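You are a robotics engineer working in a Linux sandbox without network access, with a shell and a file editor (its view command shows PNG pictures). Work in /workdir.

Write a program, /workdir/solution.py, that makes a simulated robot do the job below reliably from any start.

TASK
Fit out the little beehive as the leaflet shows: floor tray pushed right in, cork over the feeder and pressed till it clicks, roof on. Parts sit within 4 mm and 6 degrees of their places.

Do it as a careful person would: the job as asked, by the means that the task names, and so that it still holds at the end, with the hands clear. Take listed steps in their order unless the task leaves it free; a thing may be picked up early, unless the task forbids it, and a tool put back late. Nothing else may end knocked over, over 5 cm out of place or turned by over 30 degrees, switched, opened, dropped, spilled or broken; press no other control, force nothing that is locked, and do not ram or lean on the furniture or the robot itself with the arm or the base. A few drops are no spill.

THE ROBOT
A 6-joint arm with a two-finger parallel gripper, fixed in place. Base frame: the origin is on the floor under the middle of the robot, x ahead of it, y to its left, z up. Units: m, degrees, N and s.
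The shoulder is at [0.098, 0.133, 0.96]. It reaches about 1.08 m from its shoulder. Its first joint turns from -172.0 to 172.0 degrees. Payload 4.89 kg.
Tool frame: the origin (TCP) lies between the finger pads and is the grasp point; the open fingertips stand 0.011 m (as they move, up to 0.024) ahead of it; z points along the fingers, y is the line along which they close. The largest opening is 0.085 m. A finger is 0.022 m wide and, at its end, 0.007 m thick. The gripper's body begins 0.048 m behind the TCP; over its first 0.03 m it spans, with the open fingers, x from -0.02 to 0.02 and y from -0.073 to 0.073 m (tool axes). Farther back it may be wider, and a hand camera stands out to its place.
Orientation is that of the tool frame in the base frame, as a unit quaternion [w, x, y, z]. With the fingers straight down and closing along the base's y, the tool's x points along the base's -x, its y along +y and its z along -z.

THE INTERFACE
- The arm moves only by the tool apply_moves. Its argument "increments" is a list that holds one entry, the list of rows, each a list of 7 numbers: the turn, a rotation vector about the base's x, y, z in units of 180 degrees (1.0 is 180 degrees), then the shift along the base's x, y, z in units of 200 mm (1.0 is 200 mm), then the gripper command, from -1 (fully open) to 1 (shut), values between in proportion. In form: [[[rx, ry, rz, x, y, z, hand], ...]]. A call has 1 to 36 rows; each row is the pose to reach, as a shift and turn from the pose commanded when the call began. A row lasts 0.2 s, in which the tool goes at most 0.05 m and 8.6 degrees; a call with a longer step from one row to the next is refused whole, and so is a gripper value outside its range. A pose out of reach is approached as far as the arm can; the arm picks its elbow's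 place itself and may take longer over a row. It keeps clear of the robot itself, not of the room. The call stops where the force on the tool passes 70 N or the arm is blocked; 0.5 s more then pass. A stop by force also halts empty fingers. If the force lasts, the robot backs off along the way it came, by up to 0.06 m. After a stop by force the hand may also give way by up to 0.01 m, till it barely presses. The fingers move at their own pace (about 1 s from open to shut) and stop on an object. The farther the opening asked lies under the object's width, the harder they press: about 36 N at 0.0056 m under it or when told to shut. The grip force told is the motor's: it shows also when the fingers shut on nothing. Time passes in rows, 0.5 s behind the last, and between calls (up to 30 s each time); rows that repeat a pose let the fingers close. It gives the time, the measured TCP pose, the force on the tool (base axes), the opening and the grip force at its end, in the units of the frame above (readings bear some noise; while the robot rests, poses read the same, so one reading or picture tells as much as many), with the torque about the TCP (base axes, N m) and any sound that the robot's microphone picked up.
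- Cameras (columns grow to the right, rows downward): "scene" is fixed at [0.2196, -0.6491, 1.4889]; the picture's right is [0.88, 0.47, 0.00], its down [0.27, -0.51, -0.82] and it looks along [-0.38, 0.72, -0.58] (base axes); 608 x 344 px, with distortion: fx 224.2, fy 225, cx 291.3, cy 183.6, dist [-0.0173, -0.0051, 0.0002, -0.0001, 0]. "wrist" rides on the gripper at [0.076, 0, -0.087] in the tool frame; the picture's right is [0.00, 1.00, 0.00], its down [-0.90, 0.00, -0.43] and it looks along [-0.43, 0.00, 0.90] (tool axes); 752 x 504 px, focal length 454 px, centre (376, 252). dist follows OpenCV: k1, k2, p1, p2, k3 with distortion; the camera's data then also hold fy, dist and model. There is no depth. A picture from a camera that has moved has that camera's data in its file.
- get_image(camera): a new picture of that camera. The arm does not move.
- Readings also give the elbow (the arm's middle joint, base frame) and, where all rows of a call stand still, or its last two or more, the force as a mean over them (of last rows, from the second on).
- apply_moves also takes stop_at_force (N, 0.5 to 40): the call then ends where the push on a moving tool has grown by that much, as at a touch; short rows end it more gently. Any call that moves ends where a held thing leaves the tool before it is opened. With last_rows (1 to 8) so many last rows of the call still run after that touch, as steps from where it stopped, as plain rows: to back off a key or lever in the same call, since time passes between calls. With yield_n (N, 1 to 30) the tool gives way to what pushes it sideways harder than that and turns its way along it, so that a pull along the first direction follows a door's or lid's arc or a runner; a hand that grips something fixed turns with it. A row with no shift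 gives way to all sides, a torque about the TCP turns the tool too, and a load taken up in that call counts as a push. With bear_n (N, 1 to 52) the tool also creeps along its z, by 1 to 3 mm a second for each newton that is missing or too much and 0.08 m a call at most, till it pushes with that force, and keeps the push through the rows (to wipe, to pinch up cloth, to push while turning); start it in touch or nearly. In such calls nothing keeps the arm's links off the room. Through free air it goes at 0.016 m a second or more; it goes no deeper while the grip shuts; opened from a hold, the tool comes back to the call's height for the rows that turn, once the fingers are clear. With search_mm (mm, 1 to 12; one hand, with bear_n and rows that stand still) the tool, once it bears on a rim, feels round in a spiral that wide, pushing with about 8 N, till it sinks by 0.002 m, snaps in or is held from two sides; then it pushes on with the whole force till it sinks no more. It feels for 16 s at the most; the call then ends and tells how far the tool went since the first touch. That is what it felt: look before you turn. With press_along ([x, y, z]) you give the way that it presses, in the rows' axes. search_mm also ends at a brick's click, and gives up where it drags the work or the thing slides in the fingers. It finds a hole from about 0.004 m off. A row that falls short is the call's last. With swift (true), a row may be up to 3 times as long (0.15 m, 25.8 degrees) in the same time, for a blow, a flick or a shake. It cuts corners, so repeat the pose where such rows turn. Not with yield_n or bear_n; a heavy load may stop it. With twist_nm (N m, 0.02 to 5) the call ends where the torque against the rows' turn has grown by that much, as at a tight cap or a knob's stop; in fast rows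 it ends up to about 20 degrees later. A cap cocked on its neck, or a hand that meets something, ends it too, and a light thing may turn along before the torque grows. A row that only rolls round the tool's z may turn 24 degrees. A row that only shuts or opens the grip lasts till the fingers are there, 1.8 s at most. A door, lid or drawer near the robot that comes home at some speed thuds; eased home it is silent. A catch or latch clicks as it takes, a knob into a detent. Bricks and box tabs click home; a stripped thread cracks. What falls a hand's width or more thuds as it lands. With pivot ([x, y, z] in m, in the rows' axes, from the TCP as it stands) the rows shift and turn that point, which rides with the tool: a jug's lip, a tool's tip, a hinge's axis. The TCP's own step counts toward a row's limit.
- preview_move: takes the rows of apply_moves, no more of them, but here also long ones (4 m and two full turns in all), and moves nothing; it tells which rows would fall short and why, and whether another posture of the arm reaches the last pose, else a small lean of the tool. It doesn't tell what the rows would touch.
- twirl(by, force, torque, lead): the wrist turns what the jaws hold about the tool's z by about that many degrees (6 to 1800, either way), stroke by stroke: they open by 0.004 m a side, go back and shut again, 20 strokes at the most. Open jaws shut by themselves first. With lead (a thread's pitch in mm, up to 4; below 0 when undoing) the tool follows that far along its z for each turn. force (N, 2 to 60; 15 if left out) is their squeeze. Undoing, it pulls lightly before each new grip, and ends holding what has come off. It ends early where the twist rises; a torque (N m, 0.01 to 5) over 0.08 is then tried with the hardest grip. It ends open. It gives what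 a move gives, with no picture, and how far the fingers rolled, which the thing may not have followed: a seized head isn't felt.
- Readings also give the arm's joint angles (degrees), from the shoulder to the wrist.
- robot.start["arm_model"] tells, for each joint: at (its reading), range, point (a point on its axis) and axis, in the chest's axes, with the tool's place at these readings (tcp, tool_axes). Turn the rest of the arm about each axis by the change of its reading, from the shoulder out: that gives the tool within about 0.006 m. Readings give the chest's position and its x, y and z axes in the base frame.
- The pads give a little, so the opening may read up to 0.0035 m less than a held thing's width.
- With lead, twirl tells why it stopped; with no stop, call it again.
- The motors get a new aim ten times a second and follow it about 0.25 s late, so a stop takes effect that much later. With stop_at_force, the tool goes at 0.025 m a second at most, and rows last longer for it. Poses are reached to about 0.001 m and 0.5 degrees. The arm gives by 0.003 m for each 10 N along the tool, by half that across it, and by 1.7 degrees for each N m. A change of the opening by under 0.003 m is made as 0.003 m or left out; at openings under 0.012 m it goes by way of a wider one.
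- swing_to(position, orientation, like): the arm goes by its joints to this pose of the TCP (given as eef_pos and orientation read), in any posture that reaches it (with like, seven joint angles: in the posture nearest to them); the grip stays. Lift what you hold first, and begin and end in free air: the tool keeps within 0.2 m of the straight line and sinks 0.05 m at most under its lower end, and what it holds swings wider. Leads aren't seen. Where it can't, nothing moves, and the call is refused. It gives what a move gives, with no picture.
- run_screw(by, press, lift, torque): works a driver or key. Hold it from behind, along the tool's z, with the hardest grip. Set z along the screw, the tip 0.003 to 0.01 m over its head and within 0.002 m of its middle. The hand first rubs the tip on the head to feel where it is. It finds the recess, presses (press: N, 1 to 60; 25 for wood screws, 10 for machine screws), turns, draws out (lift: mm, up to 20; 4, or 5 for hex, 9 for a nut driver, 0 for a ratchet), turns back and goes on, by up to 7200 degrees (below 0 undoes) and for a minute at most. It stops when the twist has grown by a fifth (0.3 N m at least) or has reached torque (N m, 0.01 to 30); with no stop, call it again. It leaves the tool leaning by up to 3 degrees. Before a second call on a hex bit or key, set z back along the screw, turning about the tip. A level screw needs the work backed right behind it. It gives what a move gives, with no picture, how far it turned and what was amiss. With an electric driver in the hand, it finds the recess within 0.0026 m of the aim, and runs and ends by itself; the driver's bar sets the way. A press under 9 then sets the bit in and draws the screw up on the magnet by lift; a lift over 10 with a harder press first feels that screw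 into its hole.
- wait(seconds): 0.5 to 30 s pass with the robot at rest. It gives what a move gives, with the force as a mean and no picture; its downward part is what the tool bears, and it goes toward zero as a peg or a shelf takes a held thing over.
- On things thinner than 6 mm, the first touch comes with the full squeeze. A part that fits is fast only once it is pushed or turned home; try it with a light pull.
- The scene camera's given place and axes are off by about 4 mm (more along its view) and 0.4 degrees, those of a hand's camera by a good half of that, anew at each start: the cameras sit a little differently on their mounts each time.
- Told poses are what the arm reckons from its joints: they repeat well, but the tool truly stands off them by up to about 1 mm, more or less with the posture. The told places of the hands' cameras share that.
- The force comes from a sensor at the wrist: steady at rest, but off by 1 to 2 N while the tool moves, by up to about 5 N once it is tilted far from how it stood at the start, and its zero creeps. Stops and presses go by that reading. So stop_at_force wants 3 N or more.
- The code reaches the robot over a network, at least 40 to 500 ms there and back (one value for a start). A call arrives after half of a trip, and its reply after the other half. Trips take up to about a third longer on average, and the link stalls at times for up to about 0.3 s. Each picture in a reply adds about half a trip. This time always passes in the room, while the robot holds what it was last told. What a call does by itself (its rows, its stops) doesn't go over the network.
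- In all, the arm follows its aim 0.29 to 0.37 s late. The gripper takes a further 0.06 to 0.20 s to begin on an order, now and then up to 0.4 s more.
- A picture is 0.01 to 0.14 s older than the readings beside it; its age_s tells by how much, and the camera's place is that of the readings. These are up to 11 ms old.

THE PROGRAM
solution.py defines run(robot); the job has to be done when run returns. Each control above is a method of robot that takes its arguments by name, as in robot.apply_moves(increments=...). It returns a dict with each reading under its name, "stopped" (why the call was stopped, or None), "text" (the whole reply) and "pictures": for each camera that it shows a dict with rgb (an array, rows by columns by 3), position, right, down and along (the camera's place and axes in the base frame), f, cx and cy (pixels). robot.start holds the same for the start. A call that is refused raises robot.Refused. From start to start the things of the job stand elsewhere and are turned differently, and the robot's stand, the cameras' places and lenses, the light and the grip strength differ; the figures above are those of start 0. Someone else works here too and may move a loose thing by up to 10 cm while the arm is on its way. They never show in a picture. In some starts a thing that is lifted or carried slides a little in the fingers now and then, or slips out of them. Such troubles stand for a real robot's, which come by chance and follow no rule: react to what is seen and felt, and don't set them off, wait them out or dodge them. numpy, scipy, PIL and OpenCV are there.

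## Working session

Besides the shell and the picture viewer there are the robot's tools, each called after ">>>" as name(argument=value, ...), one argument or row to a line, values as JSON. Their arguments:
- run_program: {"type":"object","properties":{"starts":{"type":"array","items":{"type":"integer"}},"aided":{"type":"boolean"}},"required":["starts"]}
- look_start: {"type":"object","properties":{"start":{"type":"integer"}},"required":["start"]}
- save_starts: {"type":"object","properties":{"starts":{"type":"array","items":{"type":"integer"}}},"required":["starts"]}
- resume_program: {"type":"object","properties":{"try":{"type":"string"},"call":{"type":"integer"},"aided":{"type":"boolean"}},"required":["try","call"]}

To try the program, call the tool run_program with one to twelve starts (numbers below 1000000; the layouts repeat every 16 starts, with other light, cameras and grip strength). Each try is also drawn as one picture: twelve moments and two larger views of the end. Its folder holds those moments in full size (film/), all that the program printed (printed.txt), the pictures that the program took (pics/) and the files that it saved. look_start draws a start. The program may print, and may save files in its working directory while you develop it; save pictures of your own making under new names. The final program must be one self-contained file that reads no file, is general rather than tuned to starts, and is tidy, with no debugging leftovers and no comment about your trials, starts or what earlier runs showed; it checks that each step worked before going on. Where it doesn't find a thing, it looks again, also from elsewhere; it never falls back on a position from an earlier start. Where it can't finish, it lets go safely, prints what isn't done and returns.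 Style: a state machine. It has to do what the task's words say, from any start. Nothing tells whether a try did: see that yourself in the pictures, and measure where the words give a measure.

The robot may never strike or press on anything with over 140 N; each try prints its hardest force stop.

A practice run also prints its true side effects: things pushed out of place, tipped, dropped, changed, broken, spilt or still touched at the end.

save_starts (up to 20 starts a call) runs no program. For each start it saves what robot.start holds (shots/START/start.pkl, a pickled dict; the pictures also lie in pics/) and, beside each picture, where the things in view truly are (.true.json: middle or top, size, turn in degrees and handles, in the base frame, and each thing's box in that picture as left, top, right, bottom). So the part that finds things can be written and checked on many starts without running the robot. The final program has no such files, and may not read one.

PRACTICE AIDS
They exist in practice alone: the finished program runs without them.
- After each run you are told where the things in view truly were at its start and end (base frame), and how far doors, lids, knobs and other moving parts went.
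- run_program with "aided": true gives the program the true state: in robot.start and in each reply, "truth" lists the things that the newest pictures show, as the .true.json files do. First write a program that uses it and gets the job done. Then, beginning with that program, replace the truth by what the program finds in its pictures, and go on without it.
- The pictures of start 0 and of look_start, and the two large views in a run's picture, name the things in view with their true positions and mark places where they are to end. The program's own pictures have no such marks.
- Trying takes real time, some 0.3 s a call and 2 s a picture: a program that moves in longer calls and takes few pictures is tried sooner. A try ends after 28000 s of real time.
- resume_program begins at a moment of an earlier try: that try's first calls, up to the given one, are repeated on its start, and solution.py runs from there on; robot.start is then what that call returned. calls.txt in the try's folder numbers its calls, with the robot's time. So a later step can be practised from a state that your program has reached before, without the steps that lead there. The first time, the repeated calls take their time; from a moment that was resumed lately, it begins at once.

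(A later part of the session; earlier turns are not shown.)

```bash
cd /workdir; cat dev/p1_geom.py dev/p2_parts.py dev/p4_arm.py
```

```text
"""Fits out the little beehive as its leaflet shows.

The hand camera finds each part by fitting its solid model to the edges in the pictures. A state machine then takes
the leaflet's steps in order; each one plans a grasp and a way, looks at the part in the hand, sets it in with force
stops, and checks the outcome by sight before the next begins.
"""
import copy
import functools
import itertools

import cv2
import numpy as np
from scipy.spatial import ConvexHull
from scipy.spatial.transform import Rotation

MM = 0.001
TABLE = 0.74
X, Y, Z = np.eye(3)


# ---------------------------------------------------------------- poses

def unit(v):
    return np.asarray(v, float) / np.linalg.norm(v)


def pose(p=(0, 0, 0), R=None):
    T = np.eye(4)
    T[:3, 3] = p
    if R is not None:
        T[:3, :3] = R
    return T


def shift(x=0.0, y=0.0, z=0.0):
    return pose((x, y, z))


def at_mm(x, y, z):
    return shift(x * MM, y * MM, z * MM)


def turn(axis, degrees):
    return pose(R=cv2.Rodrigues(unit(axis) * np.radians(degrees))[0])


def planar(x, y, yaw, z=TABLE):
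    c, s = np.cos(np.radians(yaw)), np.sin(np.radians(yaw))
    return np.array([[c, -s, 0, x], [s, c, 0, y], [0, 0, 1, z], [0, 0, 0, 1.0]])


def planars(places):
    """A stack of poses on the table, from rows of x, y and yaw."""
    poses = np.tile(shift(z=TABLE), (len(places), 1, 1))
    c, s = np.cos(np.radians(places[:, 2])), np.sin(np.radians(places[:, 2]))
    poses[:, 0, 0], poses[:, 0, 1], poses[:, 1, 0], poses[:, 1, 1], poses[:, :2, 3] = c, -s, s, c, places[:, :2]
    return poses


def twist(v):
    """The pose of a shift (first three) and a rotation vector (last three)."""
    return pose(v[:3], cv2.Rodrigues(np.array(v[3:], float))[0])


def jitters(random, count, metres, radians):
    """A stack of random small poses, the first of them no move at all; without radians, they are turned anyhow."""
    scales = np.sqrt(np.linspace(0, 1, count))[:, None]
    turns = Rotation.from_rotvec(random.normal(size=(count, 3)) * scales * radians) if radians else Rotation.random(count, random)
    poses = np.tile(np.eye(4), (count, 1, 1))
    poses[:, :3, :3], poses[:, :3, 3] = turns.as_matrix(), random.normal(size=(count, 3)) * scales * metres
    return poses


def inv(T):
    return pose(-T[:3, :3].T @ T[:3, 3], T[:3, :3].T)


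def move(T, points):
    return np.asarray(points) @ T[:3, :3].T + T[:3, 3]


def rotvec(R):
    return Rotation.from_matrix(R[:3, :3]).as_rotvec()


def resting(shape, T):
    """The pose T, raised or lowered until the shape stands on the level zero."""
    return shift(z=-move(T, shape.corners)[:, 2].min()) @ T


def yaw_of(T):
    return np.degrees(np.arctan2(T[1, 0], T[0, 0]))


def levelled(T):
    """The nearest pose that stands flat on the table."""
    return planar(T[0, 3], T[1, 3], yaw_of(T))


def tilt_of(T):
    return np.degrees(np.arccos(np.clip(T[2, 2], -1, 1)))


def wrap(degrees):
    return (degrees + 180.0) % 360.0 - 180.0


def apart(A, B):
    """Distance and angle between two poses."""
    cos = (np.trace(A[:3, :3].T @ B[:3, :3]) - 1) / 2
    return np.linalg.norm(A[:3, 3] - B[:3, 3]), np.degrees(np.arccos(np.clip(cos, -1, 1)))


def blend(A, B, t):
    R = cv2.Rodrigues(rotvec(B[:3, :3] @ A[:3, :3].T) * t)[0] @ A[:3, :3]
    return pose(A[:3, 3] + (B[:3, 3] - A[:3, 3]) * t, R)


# ---------------------------------------------------------------- shapes

class Solid:
    """A convex piece of a thing, given by its corners in mm."""

    def __init__(self, corners, drawn=True):
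        self.corners, self.drawn, self.colour = np.array(corners, float) * MM, drawn, None
        self.planes = np.unique(np.round(ConvexHull(self.corners).equations, 7) + 0.0, axis=0)

    def edge_points(self, spacing):
        """Rows of a point on an edge, the edge's direction, and the normals and the widths of its two faces."""
        on = np.abs(self.corners @ self.planes[:, :3].T + self.planes[:, 3]) < 1e-6
        rows = []
        for i, j in itertools.combinations(range(len(self.planes)), 2):
            ends = self.corners[on[:, i] & on[:, j]]
            if len(ends) >= 2:
                a, b = max(itertools.combinations(ends, 2), key=lambda pair: np.linalg.norm(pair[0] - pair[1]))
                count = max(1, round(np.linalg.norm(b - a) / (spacing * MM)))
                widths = [np.linalg.norm(np.cross(self.corners[on[:, n]] - a, unit(b - a)), axis=1).max() for n in (i, j)]
                faces = np.r_[self.planes[i, :3], self.planes[j, :3], widths]
                rows += [np.r_[a + (b - a) * (k + 0.5) / count, unit(b - a), faces] for k in range(count)]
        return np.array(rows)


def box(xs, ys, zs, drawn=True):
    return Solid(list(itertools.product(xs, ys, zs)), drawn)


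def prism(outline, axis, ends, drawn=True):
    return Solid([np.insert(np.array(p, float), axis, e) for p in outline for e in ends], drawn)


def painted(colour, *solids):
    for solid in solids:
        solid.colour = solid.colour or colour
    return list(solids)


def circle(x, y, radius, n=20):
    a = np.arange(n) * 2 * np.pi / n
    return np.stack([x + radius * np.cos(a), y + radius * np.sin(a)], 1)


def both(half):
    return -half, half


class Bulk:
    """The room that a thing made of solids takes up."""

    def __init__(self, solids):
        self.solids = solids
        self.corners = np.vstack([s.corners for s in solids])
        self.low, self.high = self.corners.min(0), self.corners.max(0)
        self.middle = (self.low + self.high) / 2
        self.radius = np.linalg.norm(self.corners - self.middle, axis=1).max()
        self.planes = np.vstack([s.planes for s in solids])
        self.first = np.cumsum([0] + [len(s.planes) for s in solids[:-1]])

    def depth(self, points):
        """About how far the points lie outside; below zero inside."""
        d = points @ self.planes[:, :3].T + self.planes[:, 3]
        return np.maximum.reduceat(d, self.first, axis=1).min(1)

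    def hides(self, points, eye):
        """Whether the thing stands between each point and the eye."""
        d0 = points @ self.planes[:, :3].T + self.planes[:, 3]
        rate = self.planes[:, :3] @ eye + self.planes[:, 3] - d0
        rate[np.abs(rate) < 1e-12] = 1e-12
        t = -d0 / rate
        enter = np.maximum.reduceat(np.where(rate < 0, t, 0.0), self.first, axis=1)
        leave = np.minimum.reduceat(np.where(rate > 0, t, 1.0), self.first, axis=1)
        return (np.maximum(enter, 0) < np.minimum(leave, 1)).any(1)


class Shape(Bulk):
    """A thing's bulk, with points along its outer edges and along marks (lines and their normals) drawn on it."""

    def __init__(self, colour, solids, spacing=5.0, marks=()):
        super().__init__(painted(colour, *solids))
        rows = np.vstack([s.edge_points(spacing) for s in solids if s.drawn])
        p, m, n = rows[:, :3], rows[:, 6:9], rows[:, 9:12]
        rows = rows[(self.depth(p + MM * (0.3 * m - 0.2 * n)) > 0) & (self.depth(p + MM * (0.3 * n - 0.2 * m)) > 0)]
        for line, normal in marks:
            line = np.array(line) * MM
            rows = np.vstack([rows] + [np.r_[(a + b) / 2, unit(b - a), normal, normal, 1, 1] for a, b in zip(line, line[1:])])
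        self.points, self.tangents, self.left, self.right, self.widths = np.split(rows, (3, 6, 9, 12), axis=1)
        self.sharp = (np.sum(self.left * self.right, 1) < 0.88) | np.all(self.left == self.right, 1)
        self.cage = self._cage()

    def skin(self):
        """Points strewn evenly over the surface, their normals and their colours."""
        random, hulls = np.random.default_rng(0), [ConvexHull(s.corners) for s in self.solids]
        triangles = np.vstack([hull.points[hull.simplices] for hull in hulls])
        normals = np.vstack([hull.equations[:, :3] for hull in hulls])
        colours = np.repeat([s.colour for s in self.solids], [len(hull.simplices) for hull in hulls])
        areas = np.linalg.norm(np.cross(triangles[:, 1] - triangles[:, 0], triangles[:, 2] - triangles[:, 0]), axis=1)
        k = random.choice(len(areas), 1500, p=areas / areas.sum())
        points = np.einsum("ni,nij->nj", random.dirichlet((1, 1, 1), len(k)), triangles[k])
        outer = self.depth(points + 0.5 * MM * normals[k]) > 0
        return points[outer], normals[k][outer], colours[k][outer]

    def _cage(self):
        """Points that stand for the shape in tests of room: along its outer edges and over its underside."""
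        xs, ys = (np.linspace(a, b, 2 + int((b - a) / 0.02)) for a, b in zip(self.low[:2], self.high[:2]))
        under = np.array([(x, y, self.low[2]) for x in xs for y in ys])
        edges = Solid(self.corners / MM).edge_points(16)[:, :3]
        return np.vstack([p[self.depth(p) < 0.5 * MM] for p in (edges, under)] + [self.corners[ConvexHull(self.corners).vertices]])


# ---------------------------------------------------------------- the parts (mm, origin under the middle)

FRAME_SLOTS = (-89, -53, -17, 19)
GROOVE, FEEDER_BAY, ENTRANCE, FEED_HOLE = 45.0, 80.9, -53.2, 81.0
RACK_SLOTS, RACK_SHEET = (-85, -43, -1, 41), 85
RIM, LEDGE, FLOOR, BOARD_REST = 146, 129, 26, 140


def hive_shape():
    solids = painted("wood", box(both(122), both(68), (0, 8)), box((ENTRANCE - 50, ENTRANCE + 50), (-98, -68), (20, FLOOR)))
    solids += painted("mesh", box(both(122), both(68), (18, FLOOR)), box((-105, 122), both(56), (8, 18), drawn=False))
    for s in (-1, 1):
        solids += painted("wood", box(both(122), (56 * s, 68 * s), (8, 18)),
                          box((ENTRANCE + 30.8 * s, ENTRANCE + 36 * s), (-73, -68), (FLOOR, 66)),
                          box((ENTRANCE + 26 * s, ENTRANCE + 36 * s), (-76, -73), (FLOOR, 66)))
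        solids += [box(both(122), (62 * s, 68 * s), (FLOOR, RIM)),
                   box((116 * s, 122 * s), both(62), (FLOOR, RIM)),
                   box(both(116), (56 * s, 62 * s), (FLOOR, LEDGE), drawn=False),
                   box((110 * s, 116 * s), both(62), (FLOOR, BOARD_REST), drawn=False)]
        for x in FRAME_SLOTS[:3]:
            solids.append(box((x + 11.5, x + 24.5), (56 * s, 62 * s), (LEDGE, 139.5)))
        solids += [box(xs, (56 * s, 62 * s), (LEDGE, 139.5)) for xs in ((-107.7, -100.5), (30.5, 40), (44.3, 107.7))]
    marks = [(np.insert(circle(56.5, 77.5, r), 1, -68, axis=1), -Y) for r in (24, 11.3)]
    for normal, ends in ((-Y, [(-122, -68), (122, -68)]), (Y, [(-122, 68), (122, 68)]),
                         (-X, [(-122, -68), (-122, 68)]), (X, [(122, -68), (122, 68)])):
        marks.append((np.c_[np.linspace(*ends, 24), np.full(24, FLOOR)], normal))
    return Shape("yellow", solids, 5, marks)


def rack_shape():
    blocks = ((-107.5, -95), (-75, -53), (-33, -11), (9, 31), (51, 81.5), (88.5, 107.5))
    return Shape("cork", [box(both(107.5), both(55), (0, 8))] + [box(b, both(55), (8, 28)) for b in blocks], 6)


HIVE = hive_shape()
RACK = rack_shape()
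TRAY = Shape("white", [prism([(-98, -55), (100, -55), (105, -50), (105, 50), (100, 55), (-98, 55)], 2, (0, 3)),
              box((-105, -98), both(40), (0, 27.5))], 4)
GATE = Shape("blue", [box(both(30), (-3, 0), (8, 72)), box(both(4.8), (-24.8, -3), (54.5, 72))]
             + [box(xs, (-3, 0), (0, 8)) for xs in ((-30, -18.2), (-12, -8.3), both(1.8), (8.3, 12), (18.2, 30))], 2.5)
EXCLUDER = Shape("white", [box(both(2), both(55.5), (97, 111)), box(both(2), both(49.5), (0, 6)),
                  box(both(2), (-55.5, -49.5), (0, 97)), box(both(2), (49.5, 55.5), (0, 97))], 3,
                 [(np.linspace((-0.8, y, z), (0.8, y, z), 6), np.sign(y) * Y) for y in both(55.5) for z in (0, 111)])
FEEDER = Shape("green", [box((24.5 * s, 27.5 * s), both(54.5), (0, 104)) for s in (-1, 1)]
               + [box(both(24.5), (51.5 * s, 54.5 * s), (0, 104)) for s in (-1, 1)]
               + [box(both(24.5), both(4), (3, 104)), box(both(24.5), both(51.5), (0, 3), drawn=False)], 4)
FRAME = Shape("wood", [box(both(9), both(61), (92, 100)), box(both(8), both(41), (0, 6)),
               box(both(8), (-47, -41), (0, 92)), box(both(8), (41, 47), (0, 92)),
               *painted("yellow", box(both(5), both(41), (6, 92), drawn=False))], 3)
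BOARD = Shape("wood", [box(both(115), both(61), (0, 6)), prism(circle(0, 0, 11, 16), 2, (6, 21))], 4,
              [(np.c_[circle(FEED_HOLE, 0, 15, 32), np.full(32, 6)], Z)])
CORK = Shape("cork", [prism(circle(0, 0, 20, 32), 2, (7, 19)), prism(circle(0, 0, 14), 2, (0, 7), drawn=False)], 3)
ROOF = Shape("red", [prism([(-88, 30), (-86.5, 25), (86.5, 25), (88, 30), (0, 62)], 0, both(138)),
              box(both(138), both(9.7), (50, 76)), box(both(130), both(76), (0, 25), drawn=False)], 5)
STAND = Shape("cork", [box((2.5 * s, 25 * s), both(32), (0, 26)) for s in (-1, 1)]
              + [box(both(2.5), both(32), (0, 6), drawn=False)], 4)


# ---------------------------------------------------------------- the hand

WIDEST = 0.085
CAMERA = pose((0.076, 0, -0.087), np.array([[0, 1, 0], [-0.9035, 0, -0.4286], [-0.4286, 0, 0.9035]]).T)


def tip_ahead(opening):
    """How far the fingertips stand ahead of the TCP."""
    return 0.011 + np.sqrt(0.0575 ** 2 - (opening / 2 - 0.0055) ** 2) - 0.044


def outer_link(opening):
    """The two ends (y, z in mm) of a finger's outer link."""
    y = opening / 2 / MM
    return np.array([(y + 25.7, tip_ahead(opening) / MM - 51), (55.3 + 0.16 * y, -63.5 - 0.56 * y)])


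def finger_outlines(opening):
    """Corners of convex pieces that cover the fingers, in the tool frame."""
    y, z = opening / 2 / MM, tip_ahead(opening) / MM
    pad = [(y + d, z + e) for d, e in ((0, 0), (7, -2), (0, -38), (13, -9), (13, -38))]
    link = [(y + d, z + e) for d, e in ((2, -38), (14, -38), (30, -50), (30, -62), (2, -62))]
    inner = [(y + 2, z - 46), (y + 14, z - 46), (6, -75), (25, -75)]
    outer = np.vstack([circle(*end, 6.5, 8) for end in outer_link(opening)])
    return [np.array([(x, s * a, e) for x in both(half) for a, e in outline]) * MM
            for s in (-1, 1) for half, outline in ((11, pad), (13, link), (19, inner), (12, outer))]


def pad_shape(opening):
    """The edges of the finger pads, in the tool frame."""
    y, z = opening / 2 / MM, tip_ahead(opening) / MM
    lines = []
    for s in (-1, 1):
        lines += [((11, s * (y + 1.15), z - 36), (11, s * (y + 1.15), z - 7), X),
                  ((11, s * (y + 6.45), z - 36), (11, s * (y + 6.45), z - 7), X),
                  ((11, s * (y + 2), z - 37.45), (11, s * (y + 6), z - 37.45), X),
                  ((-11, s * y, z - 33), (-11, s * y, z - 7), -s * Y),
                  ((-5, s * y, z), (5, s * y, z), -s * Y)]
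    marks = [(np.linspace(a, b, 2 + int(np.linalg.norm(np.subtract(a, b)) / 1.2)), n) for a, b, n in lines]
    return Shape(None, [box(both(1), both(1), (-60, -58))], 5, marks)


def hand_spheres(opening):
    """Spheres (x, y, z, radius) that fill the hand and its camera, in the tool frame; the fingers' come first."""
    y, z = opening / 2 / MM, tip_ahead(opening) / MM
    rows = []
    for s in (-1, 1):
        rows += [(x, s * (y + 3.7), z - d, 3.7) for x in both(7.5) for d in (3.5, 10, 17, 25, 33)]
        rows += [(x, s * (y + out), z - d, r) for x in both(3.5)
                 for out, d, r in ((3.7, 3.5, 3.7), (9.5, 10, 3.8), (8.8, 17, 6), (10, 25, 7.5), (12, 33, 8.5))]
    for s in (-1, 1):
        rows += [(x, s * (y + 10), z - 44, 8) for x in (-11, 0, 11)]
        rows += [(x, s * a, e, 8) for x in (-5, 5) for a, e in np.linspace(*outer_link(opening), 4)]
        rows += [(0, s * (y / 2 + 8), -64, 19), (0, s * 26, -90, 24)]
    rows += [(0, 0, -68, 20), (0, 0, -95, 33), (0, 0, -125, 39), (0, 0, -160, 42), (0, 0, -195, 42), (0, 0, -260, 43),
             (82, 0, -100, 33), (48, 0, -120, 20)]
    return np.array(rows) * MM


FINGER_SPHERES = 40


# ---------------------------------------------------------------- the arm

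class Kinematics:
    """The arm's joints for tool poses and back, in the elbow-up posture. Angles are in degrees."""

    UPPER, FORE, SIDE, WRIST, HAND = 0.425, 0.392, 0.134, 0.1, 0.242

    def __init__(self, start):
        model = start["arm_model"]
        self.shoulder = np.array(start["chest position"]) + model["point"][0]
        limits = np.delete(np.array(model["range"], float), 2, axis=0)
        self.low = np.maximum(limits[:, 0], [-124, -64, 2, -64, 14, -180])
        self.high = np.minimum(limits[:, 1], [124, 112, 156, 219, 166, 180])
        self.spare = np.array([4, 4, 11, 4, 4, 4])

    def joints(self, poses, at_ease=False):
        """Joint angles for a stack of poses; NaN where one is out of reach or, if asked, close to a joint's end."""
        poses = np.asarray(poses).reshape(-1, 4, 4)
        ahead, across = poses[:, :3, 2], poses[:, :3, 0]
        w = poses[:, :3, 3] - self.HAND * ahead - self.shoulder
        with np.errstate(invalid="ignore"):
            base = np.arctan2(w[:, 1], w[:, 0]) - np.arcsin(self.SIDE / np.hypot(w[:, 0], w[:, 1]))
            out = np.stack([np.cos(base), np.sin(base), 0 * base], 1)
            swing = np.arccos(np.clip(np.sum(ahead * np.cross(Z, out), 1), -1, 1))
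            pitch = np.pi / 2 - np.arctan2(np.sum(ahead * out, 1), -ahead[:, 2])
            offset = out * np.sin(pitch)[:, None] + Z * np.cos(pitch)[:, None]
            r, h = np.sum(w * out, 1) - self.WRIST * np.sin(pitch), w[:, 2] - self.WRIST * np.cos(pitch)
            elbow = np.arccos((r * r + h * h - self.UPPER ** 2 - self.FORE ** 2) / (2 * self.UPPER * self.FORE))
            lift = np.arctan2(r, h) - np.arctan2(self.FORE * np.sin(elbow), self.UPPER + self.FORE * np.cos(elbow))
            roll = np.arctan2(np.sum(np.cross(-offset, across) * ahead, 1), np.sum(-offset * across, 1))
            q = np.degrees(np.stack([base, lift, elbow, lift + elbow + np.pi / 2 - pitch, swing, roll], 1))
            q[~(np.minimum(q - self.low, self.high - q) >= self.spare * at_ease).all(1)] = np.nan
        return q

    def reaches(self, poses, at_ease=True):
        """Whether the arm can pass through these poses one after the other."""
        q = self.joints(poses, at_ease)
        return not np.isnan(q).any() and (len(q) < 2 or np.abs(np.diff(q, axis=0)).max() < 40)

    def links(self, q):
        """Elbow, end of the forearm, the two wrist points and the tool's poses for a stack of joint angles."""
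        base, lift, elbow, bend, swing, roll = np.radians(np.atleast_2d(q)).T
        out = np.stack([np.cos(base), np.sin(base), 0 * base], 1)
        side = np.cross(Z, out)

        def leaning(angle):
            return out * np.sin(angle)[:, None] + Z * np.cos(angle)[:, None]

        pitch = lift + elbow + np.pi / 2 - bend
        knee = self.shoulder + self.UPPER * leaning(lift)
        fore = knee + self.FORE * leaning(lift + elbow)
        first = fore + self.SIDE * side
        second = first + self.WRIST * leaning(pitch)
        ahead = leaning(pitch + np.pi / 2) * np.sin(swing)[:, None] + side * np.cos(swing)[:, None]
        across = -leaning(pitch) * np.cos(roll)[:, None] - np.cross(ahead, leaning(pitch)) * np.sin(roll)[:, None]
        poses = np.tile(np.eye(4), (len(base), 1, 1))
        poses[:, :3] = np.stack([across, np.cross(ahead, across), ahead, second + self.HAND * ahead], 2)
        return knee, fore, first, second, poses

    def spheres(self, q):
        """Spheres (x, y, z, radius) along the forearm and the wrist, for a stack of joint angles."""
        knee, fore, first, second, _ = self.links(q)
        runs = ((knee, fore, (0.3, 0.45, 0.6, 0.72, 0.84, 0.94)), (fore, first, (-0.1, 0.25, 0.6, 0.95)),
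                (first, second, (0.3, 0.65, 1.05)))
        centres = np.stack([a + (b - a) * t for a, b, ts in runs for t in ts], 1)
        return np.concatenate([centres, np.full(centres.shape[:2] + (1,), 0.046)], 2)


def straight(A, B, step=0.012, degrees=5.0):
    """Poses along the straight way from A to B, both included."""
    distance, angle = apart(A, B)
    return [blend(A, B, t) for t in np.linspace(0, 1, 2 + int(max(distance / step, angle / degrees)))]


def pointing(heading, lean=0.0, roll=0.0):
    """A tool pose that points down, leaning toward the heading; without roll, the camera stands behind it."""
    return turn(Z, heading) @ turn(Y, 180 - lean) @ turn(Z, roll)


def viewing(target, distance, heading, pitch):
    """The tool pose from which the camera sees the target along this heading and pitch."""
    camera = shift(*target) @ turn(Z, heading) @ turn(Y, 90 + pitch) @ turn(Z, 90) @ shift(z=-distance)
    u, _, vt = np.linalg.svd(CAMERA[:3, :3])
    return camera @ inv(pose(CAMERA[:3, 3], u @ vt))


class Arm:
    """Moves the robot. It keeps the latest readings, and the pose last commanded as its aim."""

    def __init__(self, robot):
        self.robot, self.mount = robot, Mount()
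        self.kinematics = Kinematics(robot.start)
        self.grip, self.clicked, self.random = -1.0, False, np.random.default_rng(0)
        self.read(robot.start)
        self.aim = self.tool

    def read(self, reply):
        self.reply = reply
        w, *xyz = reply["orientation"]
        self.tool = pose(reply["eef_pos"], Rotation.from_quat([*xyz, w]).as_matrix())
        self.opening = float(np.clip(reply["opening"], 0, WIDEST + MM))
        self.clicked |= any(sound in str(reply.get("heard")) for sound in ("snap", "click"))
        self.force = np.array(reply.get("mean force", reply["force"]), float)
        return reply

    def run(self, poses, **options):
        """Goes through the poses, one a row; tells why it was stopped, or None."""
        for first in range(0, len(poses), 36):
            part = poses[first:first + 36]
            rows = [[*(rotvec(T[:3, :3] @ self.aim[:3, :3].T) / np.pi), *((T[:3, 3] - self.aim[:3, 3]) / 0.2), self.grip]
                    for T in part]
            stopped = self.read(self.robot.apply_moves(increments=[np.array(rows, float).tolist()], **options))["stopped"]
            if stopped:
                passed = [T for a, b in zip([self.aim] + part, part) for T in straight(a, b, 0.2 * MM, 1)]
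                nearest = min(passed, key=lambda T: np.dot(apart(T, self.tool), (1, MM)))
                self.aim = nearest if "row's line" in stopped else self.tool
                return stopped
            self.aim = part[-1]
        return None

    def follow(self, way, speed=0.2, spin=38.0, **options):
        """Goes along a way of poses at about this speed (m/s and degrees/s), easing in and out if it is fast."""
        way, fast = [self.aim] + list(way), speed > 0.05
        costs = [max(d / speed, a / spin) + 1e-9 for d, a in map(apart, way, way[1:])]
        times = np.r_[0, np.cumsum(costs)]
        pace = np.ones(int(np.ceil(times[-1] / 0.2)) + fast)
        pace[[0, -1]] = 0.5 if fast else 1
        poses = []
        for t in np.cumsum(pace) / pace.sum() * times[-1]:
            i = min(np.searchsorted(times, t, "right") - 1, len(costs) - 1)
            poses.append(blend(way[i], way[i + 1], (t - times[i]) / costs[i]))
        stopped = self.run(poses + poses[-1:] * fast, **options)
        if fast and not stopped:
            self.aim = blend(self.aim, self.tool, 0.4)
        return stopped

    def settle(self, target, points, tolerance, weights=(1, 1, 0.3)):
        """Comes to a pose in free air anew until these points of the tool frame stand within the tolerance.

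        The arm leaves out small corrections, but each fresh approach ends a little differently.
        """
        for tries in range(12):
            error = move(self.tool, points) - move(target, points)
            if np.linalg.norm(error * weights, axis=1).max() < tolerance * (1 + 0.07 * tries):
                break
            self.aim = blend(self.aim, self.tool, 1 / (tries + 2))
            signs = self.random.choice((-1, 1), 5)
            aside = pose(target[:3, 3] + np.r_[signs[:2], 1] * 1.3 * MM, (turn(signs[2:], 0.9) @ target)[:3, :3])
            self.run([aside, target, target])
        note("settle", tries, np.abs(error).max(0) * 1000)
        self.aim = target

    def open_to(self, opening):
        grip, self.grip = self.grip, float(np.clip(1 - 2 * opening / WIDEST, -1, 1))
        if grip != self.grip:
            self.run([self.aim])

    def picture(self):
        return View(self.robot.get_image(camera="wrist")["pictures"]["wrist"], self.tool, self.opening, self.mount)
```

```bash
cd /workdir; cat dev/p6_things.py; cat dev/p5_find.py
```

```text
# ---------------------------------------------------------------- the things and the ways to hold them

UPRIGHT = np.eye(4)
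FACE_DOWN, ON_BACK = resting(GATE, turn(X, 68)), resting(GATE, turn(X, -90))


class Grasp:
    """A way to hold a thing: where the closed fingertips stand (mm), the line of closing, and where the hand is."""

    def __init__(self, tip, closing, body, width, opening, cost=0.0):
        self.width, self.opening, self.cost = width * MM, opening * MM, cost
        self.loosened = min(max(width + 5.5, 15), opening) * MM
        z, y = -unit(body), unit(closing)
        self.pose = self.entry = pose(np.array(tip) * MM - z * tip_ahead(self.width), np.array([np.cross(y, z), y, z]).T)

    def askew(self, axis, degrees):
        """The same grasp, come to at an angle about this axis: the closing fingers turn the thing into line."""
        grasp, tip = copy.copy(self), shift(*move(self.pose, (0, 0, tip_ahead(self.width) - 8 * MM)))
        grasp.entry, grasp.cost = tip @ turn(axis, degrees) @ inv(tip) @ self.pose, self.cost + abs(degrees) / 12
        return grasp

    def held_at(self, T):
        """The like grasp with the hand at the pose T of the thing's frame."""
        grasp = copy.copy(self)
        grasp.pose = grasp.entry = T
        return grasp

    def moved(self, T, cost=0.0):
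        """The like grasp at another place of the thing."""
        grasp = copy.copy(self)
        grasp.pose, grasp.entry, grasp.cost = T @ self.pose, T @ self.entry, self.cost + cost
        return grasp

    def clears_table(self, T):
        """Whether the open hand is clear of the table when the thing has the pose T over it."""
        spheres = hand_spheres(self.opening)
        return (move(T @ self.pose, spheres[:, :3])[:, 2] > spheres[:, 3]).all()


class Lay:
    """A way to lay a thing on the table.

    How it comes to rest, the grasps to use, the poses in which it may be let go, and the lay to follow, if any.
    """

    def __init__(self, shape, rest, grasps, releases=None, then=None):
        centring = shift(*-move(rest, shape.middle)[:2])
        self.rest, self.grasps, self.then = centring @ resting(shape, rest), grasps, then
        self.releases = [centring @ resting(shape, T) for T in releases or [rest]]


def propped(shape, rest, angles):
    """Poses on one edge, from which the shape falls into the pose rest."""
    corners = move(rest, shape.corners)
    edges = [(shift(*(out * (corners @ out).max())), np.cross(Z, out)) for out in (X, -X, Y, -Y)]
    return [edge @ turn(axis, angle) @ inv(edge) @ resting(shape, rest) for angle in angles for edge, axis in edges]


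def from_above(x, y, z, closing, width, opening, leans=(0, 15, 30, 42, 52), cost=0.0, inset=0.0):
    """Grasps down to the height z, upright or leaning, with the camera on either side.

    Leaning fingers are set farther in by the inset, to keep their lower corners over the place.
    """
    side = np.cross(closing, Z)
    return [Grasp((x, y, z + 11 * np.sin(abs(a))) - side * inset * np.sin(a), s * np.array(closing),
                  Z * np.cos(a) + side * np.sin(a), width, opening, cost + abs(a))
            for a in np.radians(sorted({*leans, *(-a for a in leans)})) for s in (1, -1)]


def all_round(z, width, opening, step, leans):
    return [g for a in np.radians(np.arange(0, 180, step))
            for g in from_above(0, 0, z, (np.cos(a), np.sin(a), 0), width, opening, leans, inset=9)]


def edge_grasps(ys, zs, width, opening, depth=14):
    """Grasps across x on the four edges of a slab that spans these ys and zs (mm)."""
    grasps, halves = [], np.array([ys[1] - ys[0], zs[1] - zs[0]]) / 2
    for quarter in range(4):
        along, out = np.roll(halves, quarter)
        T = at_mm(0, np.mean(ys), np.mean(zs)) @ turn(X, 90 * quarter)
        grasps += [g.moved(T) for y in np.array((-1, -0.5, 0, 0.5, 1)) * (along - 12)
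                   for g in from_above(0, y, out - depth, X, width, opening, (0, 22, 45, 62), 0.5 + abs(y) / 80, 9)]
    return grasps


def frame_lug_grasps():
    """Grasps on the ends of a frame's top bar, from one of its faces."""
    grasps = [Grasp((11 * np.sin(abs(a)) - 7, 48.5 + 11 * np.cos(a) - 20 * min(np.sin(a), 0), 96), s * Z,
                    X * np.cos(a) + Y * np.sin(a), 8, 21, 1 + abs(a)) for a in np.radians((0, 20, 35, 50, -12)) for s in (1, -1)]
    grasps += [g.askew(Y, a) for g in grasps for a in (-20, 20)]
    upturned = shift(z=0.096) @ turn(X, 180) @ shift(z=-0.096)
    return [g.moved(A @ B) for g in grasps for A in (UPRIGHT, turn(Z, 180)) for B in (UPRIGHT, upturned)]


def lug_grasps():
    """Grasps on the gate's lug, with the hand leaning from the gate's top toward its front."""
    return [Grasp((0, -16 + 2.5 * np.sin(a), 59), s * X, Z * np.cos(a) - Y * np.sin(a), 10, 30, abs(a - 0.7))
            for a in np.radians((22, 30, 36, 42, 48, 55)) for s in (1, -1)]


def with_skews(grasps, angles):
    """These grasps, and the same come to with the hand tipped toward one finger; a thick bar stays askew in them."""
    skews = [g.askew(g.pose[:3, 0], s * a) for a in angles for s in (1, -1) for g in grasps if g.cost < 1.4]
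    return grasps + [g.held_at(g.entry) if g.width > 9 * MM else g for g in skews]


def side_grasps():
    """Grasps on the gate's two sides, from its back."""
    bodies = [Y * np.cos(a) + Z * np.sin(a) for a in np.radians(np.r_[-36:12:4, 12:81:8])]
    return [Grasp((0, -1.5, z) - 9 * body, s * X, body, 60, opening, 0.02 * abs(58 - z) + (80 - opening) / 20)
            for body in bodies for s in (1, -1) for z in (58, 46, 66) for opening in (80, 70)]


def end_grasps():
    """Grasps on the gate's two ends: square to its plate, or level when it lies face down."""
    bodies = [Y * np.cos(a) + X * np.sin(a) for a in np.radians(np.arange(-70, 71, 10))]
    square = [Grasp((x, -1.5, 36) - 8 * body, s * Z, body, 72, 85, 1 + abs(x) / 40)
              for body in bodies for s in (1, -1) for x in (-16, -8, 0, 8, 16)]
    middle = move(FACE_DOWN, GATE.corners)[:, 1].min() / MM + 38
    level = [g for x in (0, -6, 6) for g in from_above(x, middle, 1.3, Y, 76, 85, (0, 15, 22, 28, 32, 36, 42), 1.5 + abs(x) / 30)]
    return square + [g.moved(inv(FACE_DOWN)) for g in level]


def skewed_grasps():
    """Grasps on the gate's sides, for when it lies face down and the hand can't come square to it."""
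    return [g.askew(FACE_DOWN[2, :3], a) for g in side_grasps() if g.opening > 0.075 for a in (-24, -16, -8, 8, 16, 24)]


@functools.cache
def lays_of(shape):
    """The ways to lay a thing anew when it lies so that none of its grasps can be had, the most direct first."""
    if shape is GATE:
        plate = [g.moved(at_mm(0, -1.5, 0) @ turn(Z, 90)) for g in edge_grasps(both(30), (0, 72), 3, 18)]
        lug = [g.moved(at_mm(0, 0, 63) @ turn(X, 90)) for g in from_above(0, 0, 6, X, 10, 26, inset=9)]
        anyhow = with_skews(lug + plate, (20,)) + side_grasps() + end_grasps()
        back = Lay(GATE, ON_BACK, side_grasps(), [shift(y=-6 * MM) @ turn(X, -a) for a in (32, 24, 17)])
        return [back, Lay(GATE, FACE_DOWN, side_grasps() + skewed_grasps() + end_grasps(), [turn(X, a) for a in (69, 77, 85)], back),
                Lay(GATE, ON_BACK, anyhow, propped(GATE, ON_BACK, (15, 35, 55))),
                Lay(GATE, FACE_DOWN, anyhow, propped(GATE, turn(X, 90), (35, 55)), back)]
    if shape is FRAME:
        anyhow = with_skews(edge_grasps(both(47), (0, 100), 17, 33), (14, 28)) + frame_lug_grasps()
        standing = Lay(FRAME, UPRIGHT, anyhow)
        return [standing, Lay(FRAME, turn(Y, 90), anyhow, [turn(Y, 90)] + propped(FRAME, turn(Y, 90), (35, 55)), standing)]
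    if shape is FEEDER:
        across = edge_grasps(both(54.5), (0, 104), 55, 76, 24) + from_above(0, 0, 84, Y, 8, 32, inset=13)
        standing = Lay(FEEDER, UPRIGHT, across)
        return [standing, Lay(FEEDER, turn(X, 90), across, then=standing)]
    if shape is CORK:
        rim = [g.moved(shift(z=0.013) @ turn(g.pose[:3, 1], 90) @ shift(z=-0.013)) for g in all_round(5, 40, 62, 15, (0, 20))]
        across = all_round(3, 40, 62, 15, (0, 20, 35, 48)) + rim + [g.moved(shift(z=0.019) @ turn(X, 180)) for g in all_round(1.5, 40, 62, 15, (0, 20, 35, 44))]
        standing = Lay(CORK, UPRIGHT, across, [turn(X, a) for a in (0, 20, 40, 55)])
        return [standing, Lay(CORK, turn(X, 90), across, then=standing)]
    if shape is BOARD:
        return [Lay(BOARD, UPRIGHT, all_round(7.5, 22, 44, 22.5, (0, 15, 30, 45)))]
    if shape is TRAY:
        return [Lay(TRAY, UPRIGHT, [g for y in (0, -25, 25) for g in from_above(-101.5, y, 5.5, X, 7, 26, cost=abs(y) / 30)])]
    if shape is ROOF:
        return [Lay(ROOF, UPRIGHT, [g for x in (0, -30, 30) for g in from_above(x, 0, 61, Y, 20, 42, cost=abs(x) / 20)])]
    return []


class Thing:
    """A thing of the job: what it looks like, how it may lie and be held, and where it is."""

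    def __init__(self, name, shape, blot, grasps=(), rests=(UPRIGHT,), alike=1, play=(1, 6, 1)):
        self.name, self.shape, self.blot, self.grasps, self.rests = name, shape, blot, grasps, rests
        self.play = np.array([5, 0.6, 5, *play])
        self.turns = [turn(Z, 360 * i / alike) for i in range(alike)]
        self.centre = blot.middle if shape in (GATE, CORK, BOARD) else shape.middle
        self.pose = self.holder = self.seat = None
        self.lost, self.haunts, self.lays = False, [], lays_of(shape)

    @property
    def body(self):
        return self.shape, self.pose

    @property
    def middle(self):
        return move(self.pose, self.shape.middle)

    def flips(self):
        """Quarter and half turns after which the thing takes up much the same room."""
        size = self.shape.high - self.shape.low
        turns = [R for R in Rotation.create_group("O").as_matrix() if np.allclose(np.abs(R @ size), size, rtol=0.25)]
        return self.distinct(shift(*self.centre) @ pose(R=R) @ shift(*-self.centre) for R in turns)

    def distinct(self, poses):
        """The poses, without those in which the thing would look the same as in an earlier one."""
        kept, marks = [], np.c_[self.centre + 0.035 * np.eye(3), np.ones(3)].T
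        for T in poses:
            if not kept or np.abs((np.array(kept)[:, None] - T @ np.array(self.turns)) @ marks).max((2, 3)).min() > 0.012:
                kept.append(T)
        return kept


def outline_of(*solids):
    return [Solid(np.vstack([s.corners for s in solids]) / MM)]


def kit():
    """The things of the job, in the order in which they are easiest to find."""
    gate_rests = [FACE_DOWN, ON_BACK, resting(GATE, turn(X, 90)), shift(z=6 * MM)]
    gate_rests += [resting(GATE, turn(X, 84) @ turn(Z, a)) for a in (-50, -28, 28, 50)]
    things = [
        Thing("hive", HIVE, Blot("yellow", [box(both(122), both(68), (FLOOR, RIM))], 18),
              [g for y in both(62) for g in from_above(0, y, 110, Y, 12, 40, (0, 15))]),
        Thing("roof", ROOF, Blot("red", outline_of(*ROOF.solids[:2]), 20),
              [g for x in (0, -20, 20) for g in from_above(x, 0, 61, Y, 20, 42, cost=abs(x) / 20)], alike=2),
        Thing("crown board", BOARD, Blot("wood", BOARD.solids[:1], 18),
              [g for closing, cost in ((X, 0), (Y, 0.6)) for g in from_above(0, 0, 7.5, closing, 22, 44, (0, 15, 30), cost)], play=(1, 6, 6)),
        Thing("floor tray", TRAY, Blot("white", outline_of(*TRAY.solids), 18),
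              from_above(-101.5, 0, 5.5, X, 7, 26, (0, 15, 30)), play=(0.1, 6, 0.3)),
        Thing("feeder", FEEDER, Blot("green", outline_of(*FEEDER.solids), 14),
              from_above(0, 0, 82, Y, 8, 32, (0, 15)), alike=2),
        Thing("rack", RACK, None),
        Thing("gate", GATE, Blot("blue", [box(both(30), (-3, 0), (0, 72))], 10), lug_grasps(), gate_rests),
        Thing("gate holder", STAND, Blot("cork", outline_of(*STAND.solids), 10), alike=2),
        Thing("cork", CORK, Blot("cork", [prism(circle(0, 0, 20, 12), 2, (7, 19))], 8),
              all_round(8.5, 40, 62, 15, (0, 15, 25, 32, 40)), alike=12),
        Thing("excluder", EXCLUDER, None,
              with_skews([g for y in (0, -20, 20, -36, 36) for g in from_above(0, y, 95, X, 4, 20, cost=abs(y) / 30)], (14, 28)), alike=2)]
    bar_grasps = [g for z in (87, 90.5, 94) for y in (0, -24, 24)
                  for g in from_above(0, y, z, X, 18, 29, (0, 15, 30, 42), (z - 87) / 40 + abs(y) / 30)]
    things += [Thing(f"frame {i + 1}", FRAME, None, with_skews(bar_grasps, (14, 28)), alike=2) for i in range(4)]
    things = {thing.name: thing for thing in things}
    return things


# ---------------------------------------------------------------- finding things by their colours

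# Logarithms of red to green, of green to blue and of the brightness, less the table's: middle and spread.
COLOURS = {"table": ((0, 0, -0.15), (0.045, 0.05, 0.45)), "wood": ((0.22, 0.01, 0.4), (0.07, 0.055, 0.22)),
           "cork": ((0.34, 0.16, -0.05), (0.06, 0.07, 0.3)), "white": ((0.11, -0.17, 0.55), (0.06, 0.06, 0.25)),
           "blue": ((-0.2, -0.65, -0.25), (0.16, 0.19, 0.5)), "green": ((-0.55, 0.2, -0.8), (0.17, 0.14, 0.7)),
           "yellow": ((0.4, 1.0, -0.35), (0.12, 0.3, 0.55)), "red": ((0.92, -0.02, -0.25), (0.16, 0.1, 0.4)),
           "mesh": ((0.2, -0.1, -0.4), (0.05, 0.05, 0.25))}


def hues(rgb):
    level = np.log(cv2.blur(rgb, (3, 3)).astype(np.float32) + 6)
    return np.stack([level[..., 0] - level[..., 1], level[..., 1] - level[..., 2], level.mean(-1)], -1)


def table_hue(views):
    """The colour of the table top, the commonest pale green in the pictures."""
    h = np.vstack([hues(v.rgb)[::4, ::4].reshape(-1, 3) for v in views])
    hue = np.median(h[(np.abs(h[:, 1] - h[:, 0] - 0.39) < 0.21) & (np.abs(h[:, 0] + h[:, 1] - 0.15) < 0.4)], 0)
    return np.median(h[np.linalg.norm(h[:, :2] - hue[:2], axis=1) < 0.08], 0)


def likeness(view, colour, table):
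    """How much each pixel looks like this colour, from 0 to 1."""
    if colour not in view.shades:
        h = hues(view.rgb) - np.float32(table)
        bare = np.hypot(h[..., 0], h[..., 1]) < 0.06
        h[..., 2] -= np.clip(np.median(h[bare, 2]), -0.3, 0.3) if bare.mean() > 0.05 else 0
        middle, width = np.float32(COLOURS[colour])
        view.shades[colour] = 1 / (1 + (np.sum(((h - middle) / width) ** 2, -1) / 5) ** 3)
    return view.shades[colour]


def covered(view, things):
    """The pixels that the hand or these things cover."""
    mask = view.hand.astype(np.uint8)
    for shape, T in things:
        for solid in shape.solids:
            corners = move(T, solid.corners)
            if move(inv(view.camera), corners)[:, 2].min() > 0.02:
                cv2.fillConvexPoly(mask, cv2.convexHull(view.project(corners)[0].astype(np.int32)), 1)
    return mask > 0


class Blot:
    """A thing's look from afar: solids of one colour, known by the contrast across their outlines."""

    def __init__(self, colour, solids, blur):
        self.colour, self.blur = colour, blur * MM
        rows = np.vstack([s.edge_points(2.2 * blur) for s in solids])
        self.points, _, self.left, self.right = np.split(rows[:, :12], 4, axis=1)
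        self.outward = (self.left + self.right) / np.linalg.norm(self.left + self.right, axis=1, keepdims=True)
        self.middle = self.points.mean(0)
        self.radius = np.linalg.norm(self.points - self.middle, axis=1).max()

    def contrast(self, shades, poses, blur):
        """For a stack of poses, how well the outline parts this colour from others in the (view, shade) pairs."""
        total, count = np.zeros(len(poses)), np.zeros(len(poses))
        for view, shade in shades:
            near = np.flatnonzero(view.project(poses[:, :3] @ np.r_[self.middle, 1], -250)[1])
            eyes = np.einsum("nji,nj->ni", poses[near, :3, :3], view.camera[:3, 3] - poses[near, :3, 3])
            a, b = (eyes @ n.T - np.sum(self.points * n, 1) for n in (self.left, self.right))
            i, k = np.nonzero(a * b < 0)
            T = poses[near[i]]
            at = np.einsum("nij,nj->ni", T[:, :3, :3], self.points[k]) + T[:, :3, 3]
            out = np.einsum("nij,nj->ni", T[:, :3, :3], self.outward[k]) * blur
            sides = [np.where(seen, shade[row, col], np.nan) for row, col, seen in map(view.pixels, (at - out, at + out))]
            known = ~np.isnan(sides[0] - sides[1])
            total += np.bincount(near[i[known]], (sides[0] - sides[1])[known], len(poses))
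            count += np.bincount(near[i[known]], minlength=len(poses))
        return total / (count + 0.12 * len(self.points))

    def guesses(self, shades, rest, cells, keep=6):
        """The likeliest poses over the table's cells, for the thing lying as the pose rest tells."""
        middle = move(rest, self.middle)
        rest = shift(-middle[0], -middle[1]) @ rest
        present = np.zeros(len(cells), bool)
        for view, shade in shades:
            size = int(view.f[0] * self.radius / max(view.camera[2, 3] - TABLE - middle[2], 0.1)) | 1
            row, col, seen = view.pixels(np.c_[cells, np.full(len(cells), TABLE + middle[2])])
            present |= seen & (cv2.blur(np.nan_to_num(shade), (size, size))[row, col] > 0.08)
        spin = min(np.degrees(1.3 * self.blur / self.radius), 20)
        places = np.array([(x, y, a) for x, y in cells[present] for a in np.arange(0, 360, spin)]).reshape(-1, 3)

        def score(batch, blur):
            return np.concatenate([self.contrast(shades, planars(batch[i:i + 4000]) @ rest, blur)
                                   for i in range(0, len(batch), 4000)])

        found, scores = [], score(places, self.blur) if len(places) else np.zeros(1)
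        steps = np.array(list(itertools.product((0, -1, 1), repeat=3))) * (self.blur, self.blur, spin)
        while len(found) < keep and scores.max() > 0.12:
            place = places[scores.argmax()]
            scores[(np.hypot(*(places[:, :2] - place[:2]).T) < self.radius / 2) & (np.abs(wrap(places[:, 2] - place[2])) < 50)] = 0
            for share in (0.7, 0.5, 0.35, 0.25, 0.15, 0.1):
                near = score(place + share * steps, max(min(1.5 * share, 1) * self.blur, 3 * MM))
                place = place + share * steps[near.argmax()]
            found.append((near.max(), planar(*place) @ rest))
        return found


class Clues:
    """What a picture shows beyond the known things: for each colour of a sought shape, where it is and shouldn't be."""

    STEP = 2

    def __init__(self, view, shape, bodies, table, hue):
        self.view, self.names = view, sorted({s.colour for s in shape.solids})
        rays, eye = view.rays(self.STEP), view.camera[:3, 3]
        self.depth = (TABLE - eye[2]) / np.minimum(rays[..., 2], -1e-3)
        expected = np.where(table.margin(eye + rays * self.depth[..., None]) > 0, "table", "floor").astype("U8")
        for other, T in bodies:
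            for solid in other.solids:
                self.draw(solid, T, rays, expected)

        def small(image):
            return cv2.resize(np.float32(image), self.depth.shape[::-1], interpolation=cv2.INTER_AREA)

        explained = np.max([small(likeness(view, c, hue)) * cv2.dilate(np.float32(expected == c), np.ones((4, 4))) for c in COLOURS], 0)
        own = [small(likeness(view, c, hue)) * np.where(expected == "floor", 0.4, 1) for c in self.names]
        if shape is EXCLUDER:
            own = [cv2.morphologyEx(own[0], cv2.MORPH_CLOSE, np.ones((5, 5)))]
            explained *= 1 - own[0] * (expected != "white")
        self.maps = np.array([((shade + np.max(own, 0)) / 2 - explained - 0.1) * (1 - small(view.hand)) for shade in own])

    def draw(self, solid, T, rays, expected):
        """Enters a solid into the maps of depth and of expected colour."""
        uv = self.view.project(move(T, solid.corners))[0] / self.STEP
        low, high = (np.clip(end, 0, self.depth.shape[::-1]).astype(int) for end in (uv.min(0), uv.max(0) + 2))
        patch = np.s_[low[1]:high[1], low[0]:high[0]]
        rate = rays[patch] @ (T[:3, :3] @ solid.planes[:, :3].T) + 1e-12
        t = -(solid.planes @ inv(T) @ self.view.camera[:, 3]) / rate
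        enter, leave = np.where(rate < 0, t, 0).max(-1), np.where(rate > 0, t, 9).min(-1)
        nearest = enter < np.minimum(leave, self.depth[patch])
        self.depth[patch][nearest], expected[patch][nearest] = enter[nearest], solid.colour

    def blurred(self, blur):
        """The maps, blurred by a length at the depth of the picture's middle."""
        pixels = blur * self.view.f[0] / self.STEP / np.median(self.depth)
        return np.array([cv2.GaussianBlur(np.float32(m), (0, 0), pixels) for m in self.maps])

    def read(self, maps, points, layers):
        """The maps' values at these points; zero where they are hidden."""
        uv, inside = self.view.project(points)
        col, row = (np.clip(uv[..., i] / self.STEP, 0, self.depth.shape[1 - i] - 1).astype(int) for i in (0, 1))
        depth = (points - self.view.camera[:3, 3]) @ self.view.camera[:3, 2]
        return maps[layers, row, col] * (inside & (depth < self.depth[row, col] + 6 * MM))

    def support(self, maps, shape, poses, count):
        """How well the picture bears out each of the poses, from -1 to about 1."""
        points, normals, colours = (a[:count] for a in shape.skin)
        eyes = np.einsum("nji,nj->ni", poses[:, :3, :3], self.view.camera[:3, 3] - poses[:, :3, 3])
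        facing = np.maximum(eyes @ normals.T - np.sum(points * normals, 1), 0) / np.linalg.norm(eyes - shape.middle, axis=1)[:, None]
        at = points @ poses[:, :3, :3].transpose(0, 2, 1) + poses[:, None, :3, 3]
        return 4 * np.mean(facing * self.read(maps, at, np.searchsorted(self.names, colours)), 1)
```

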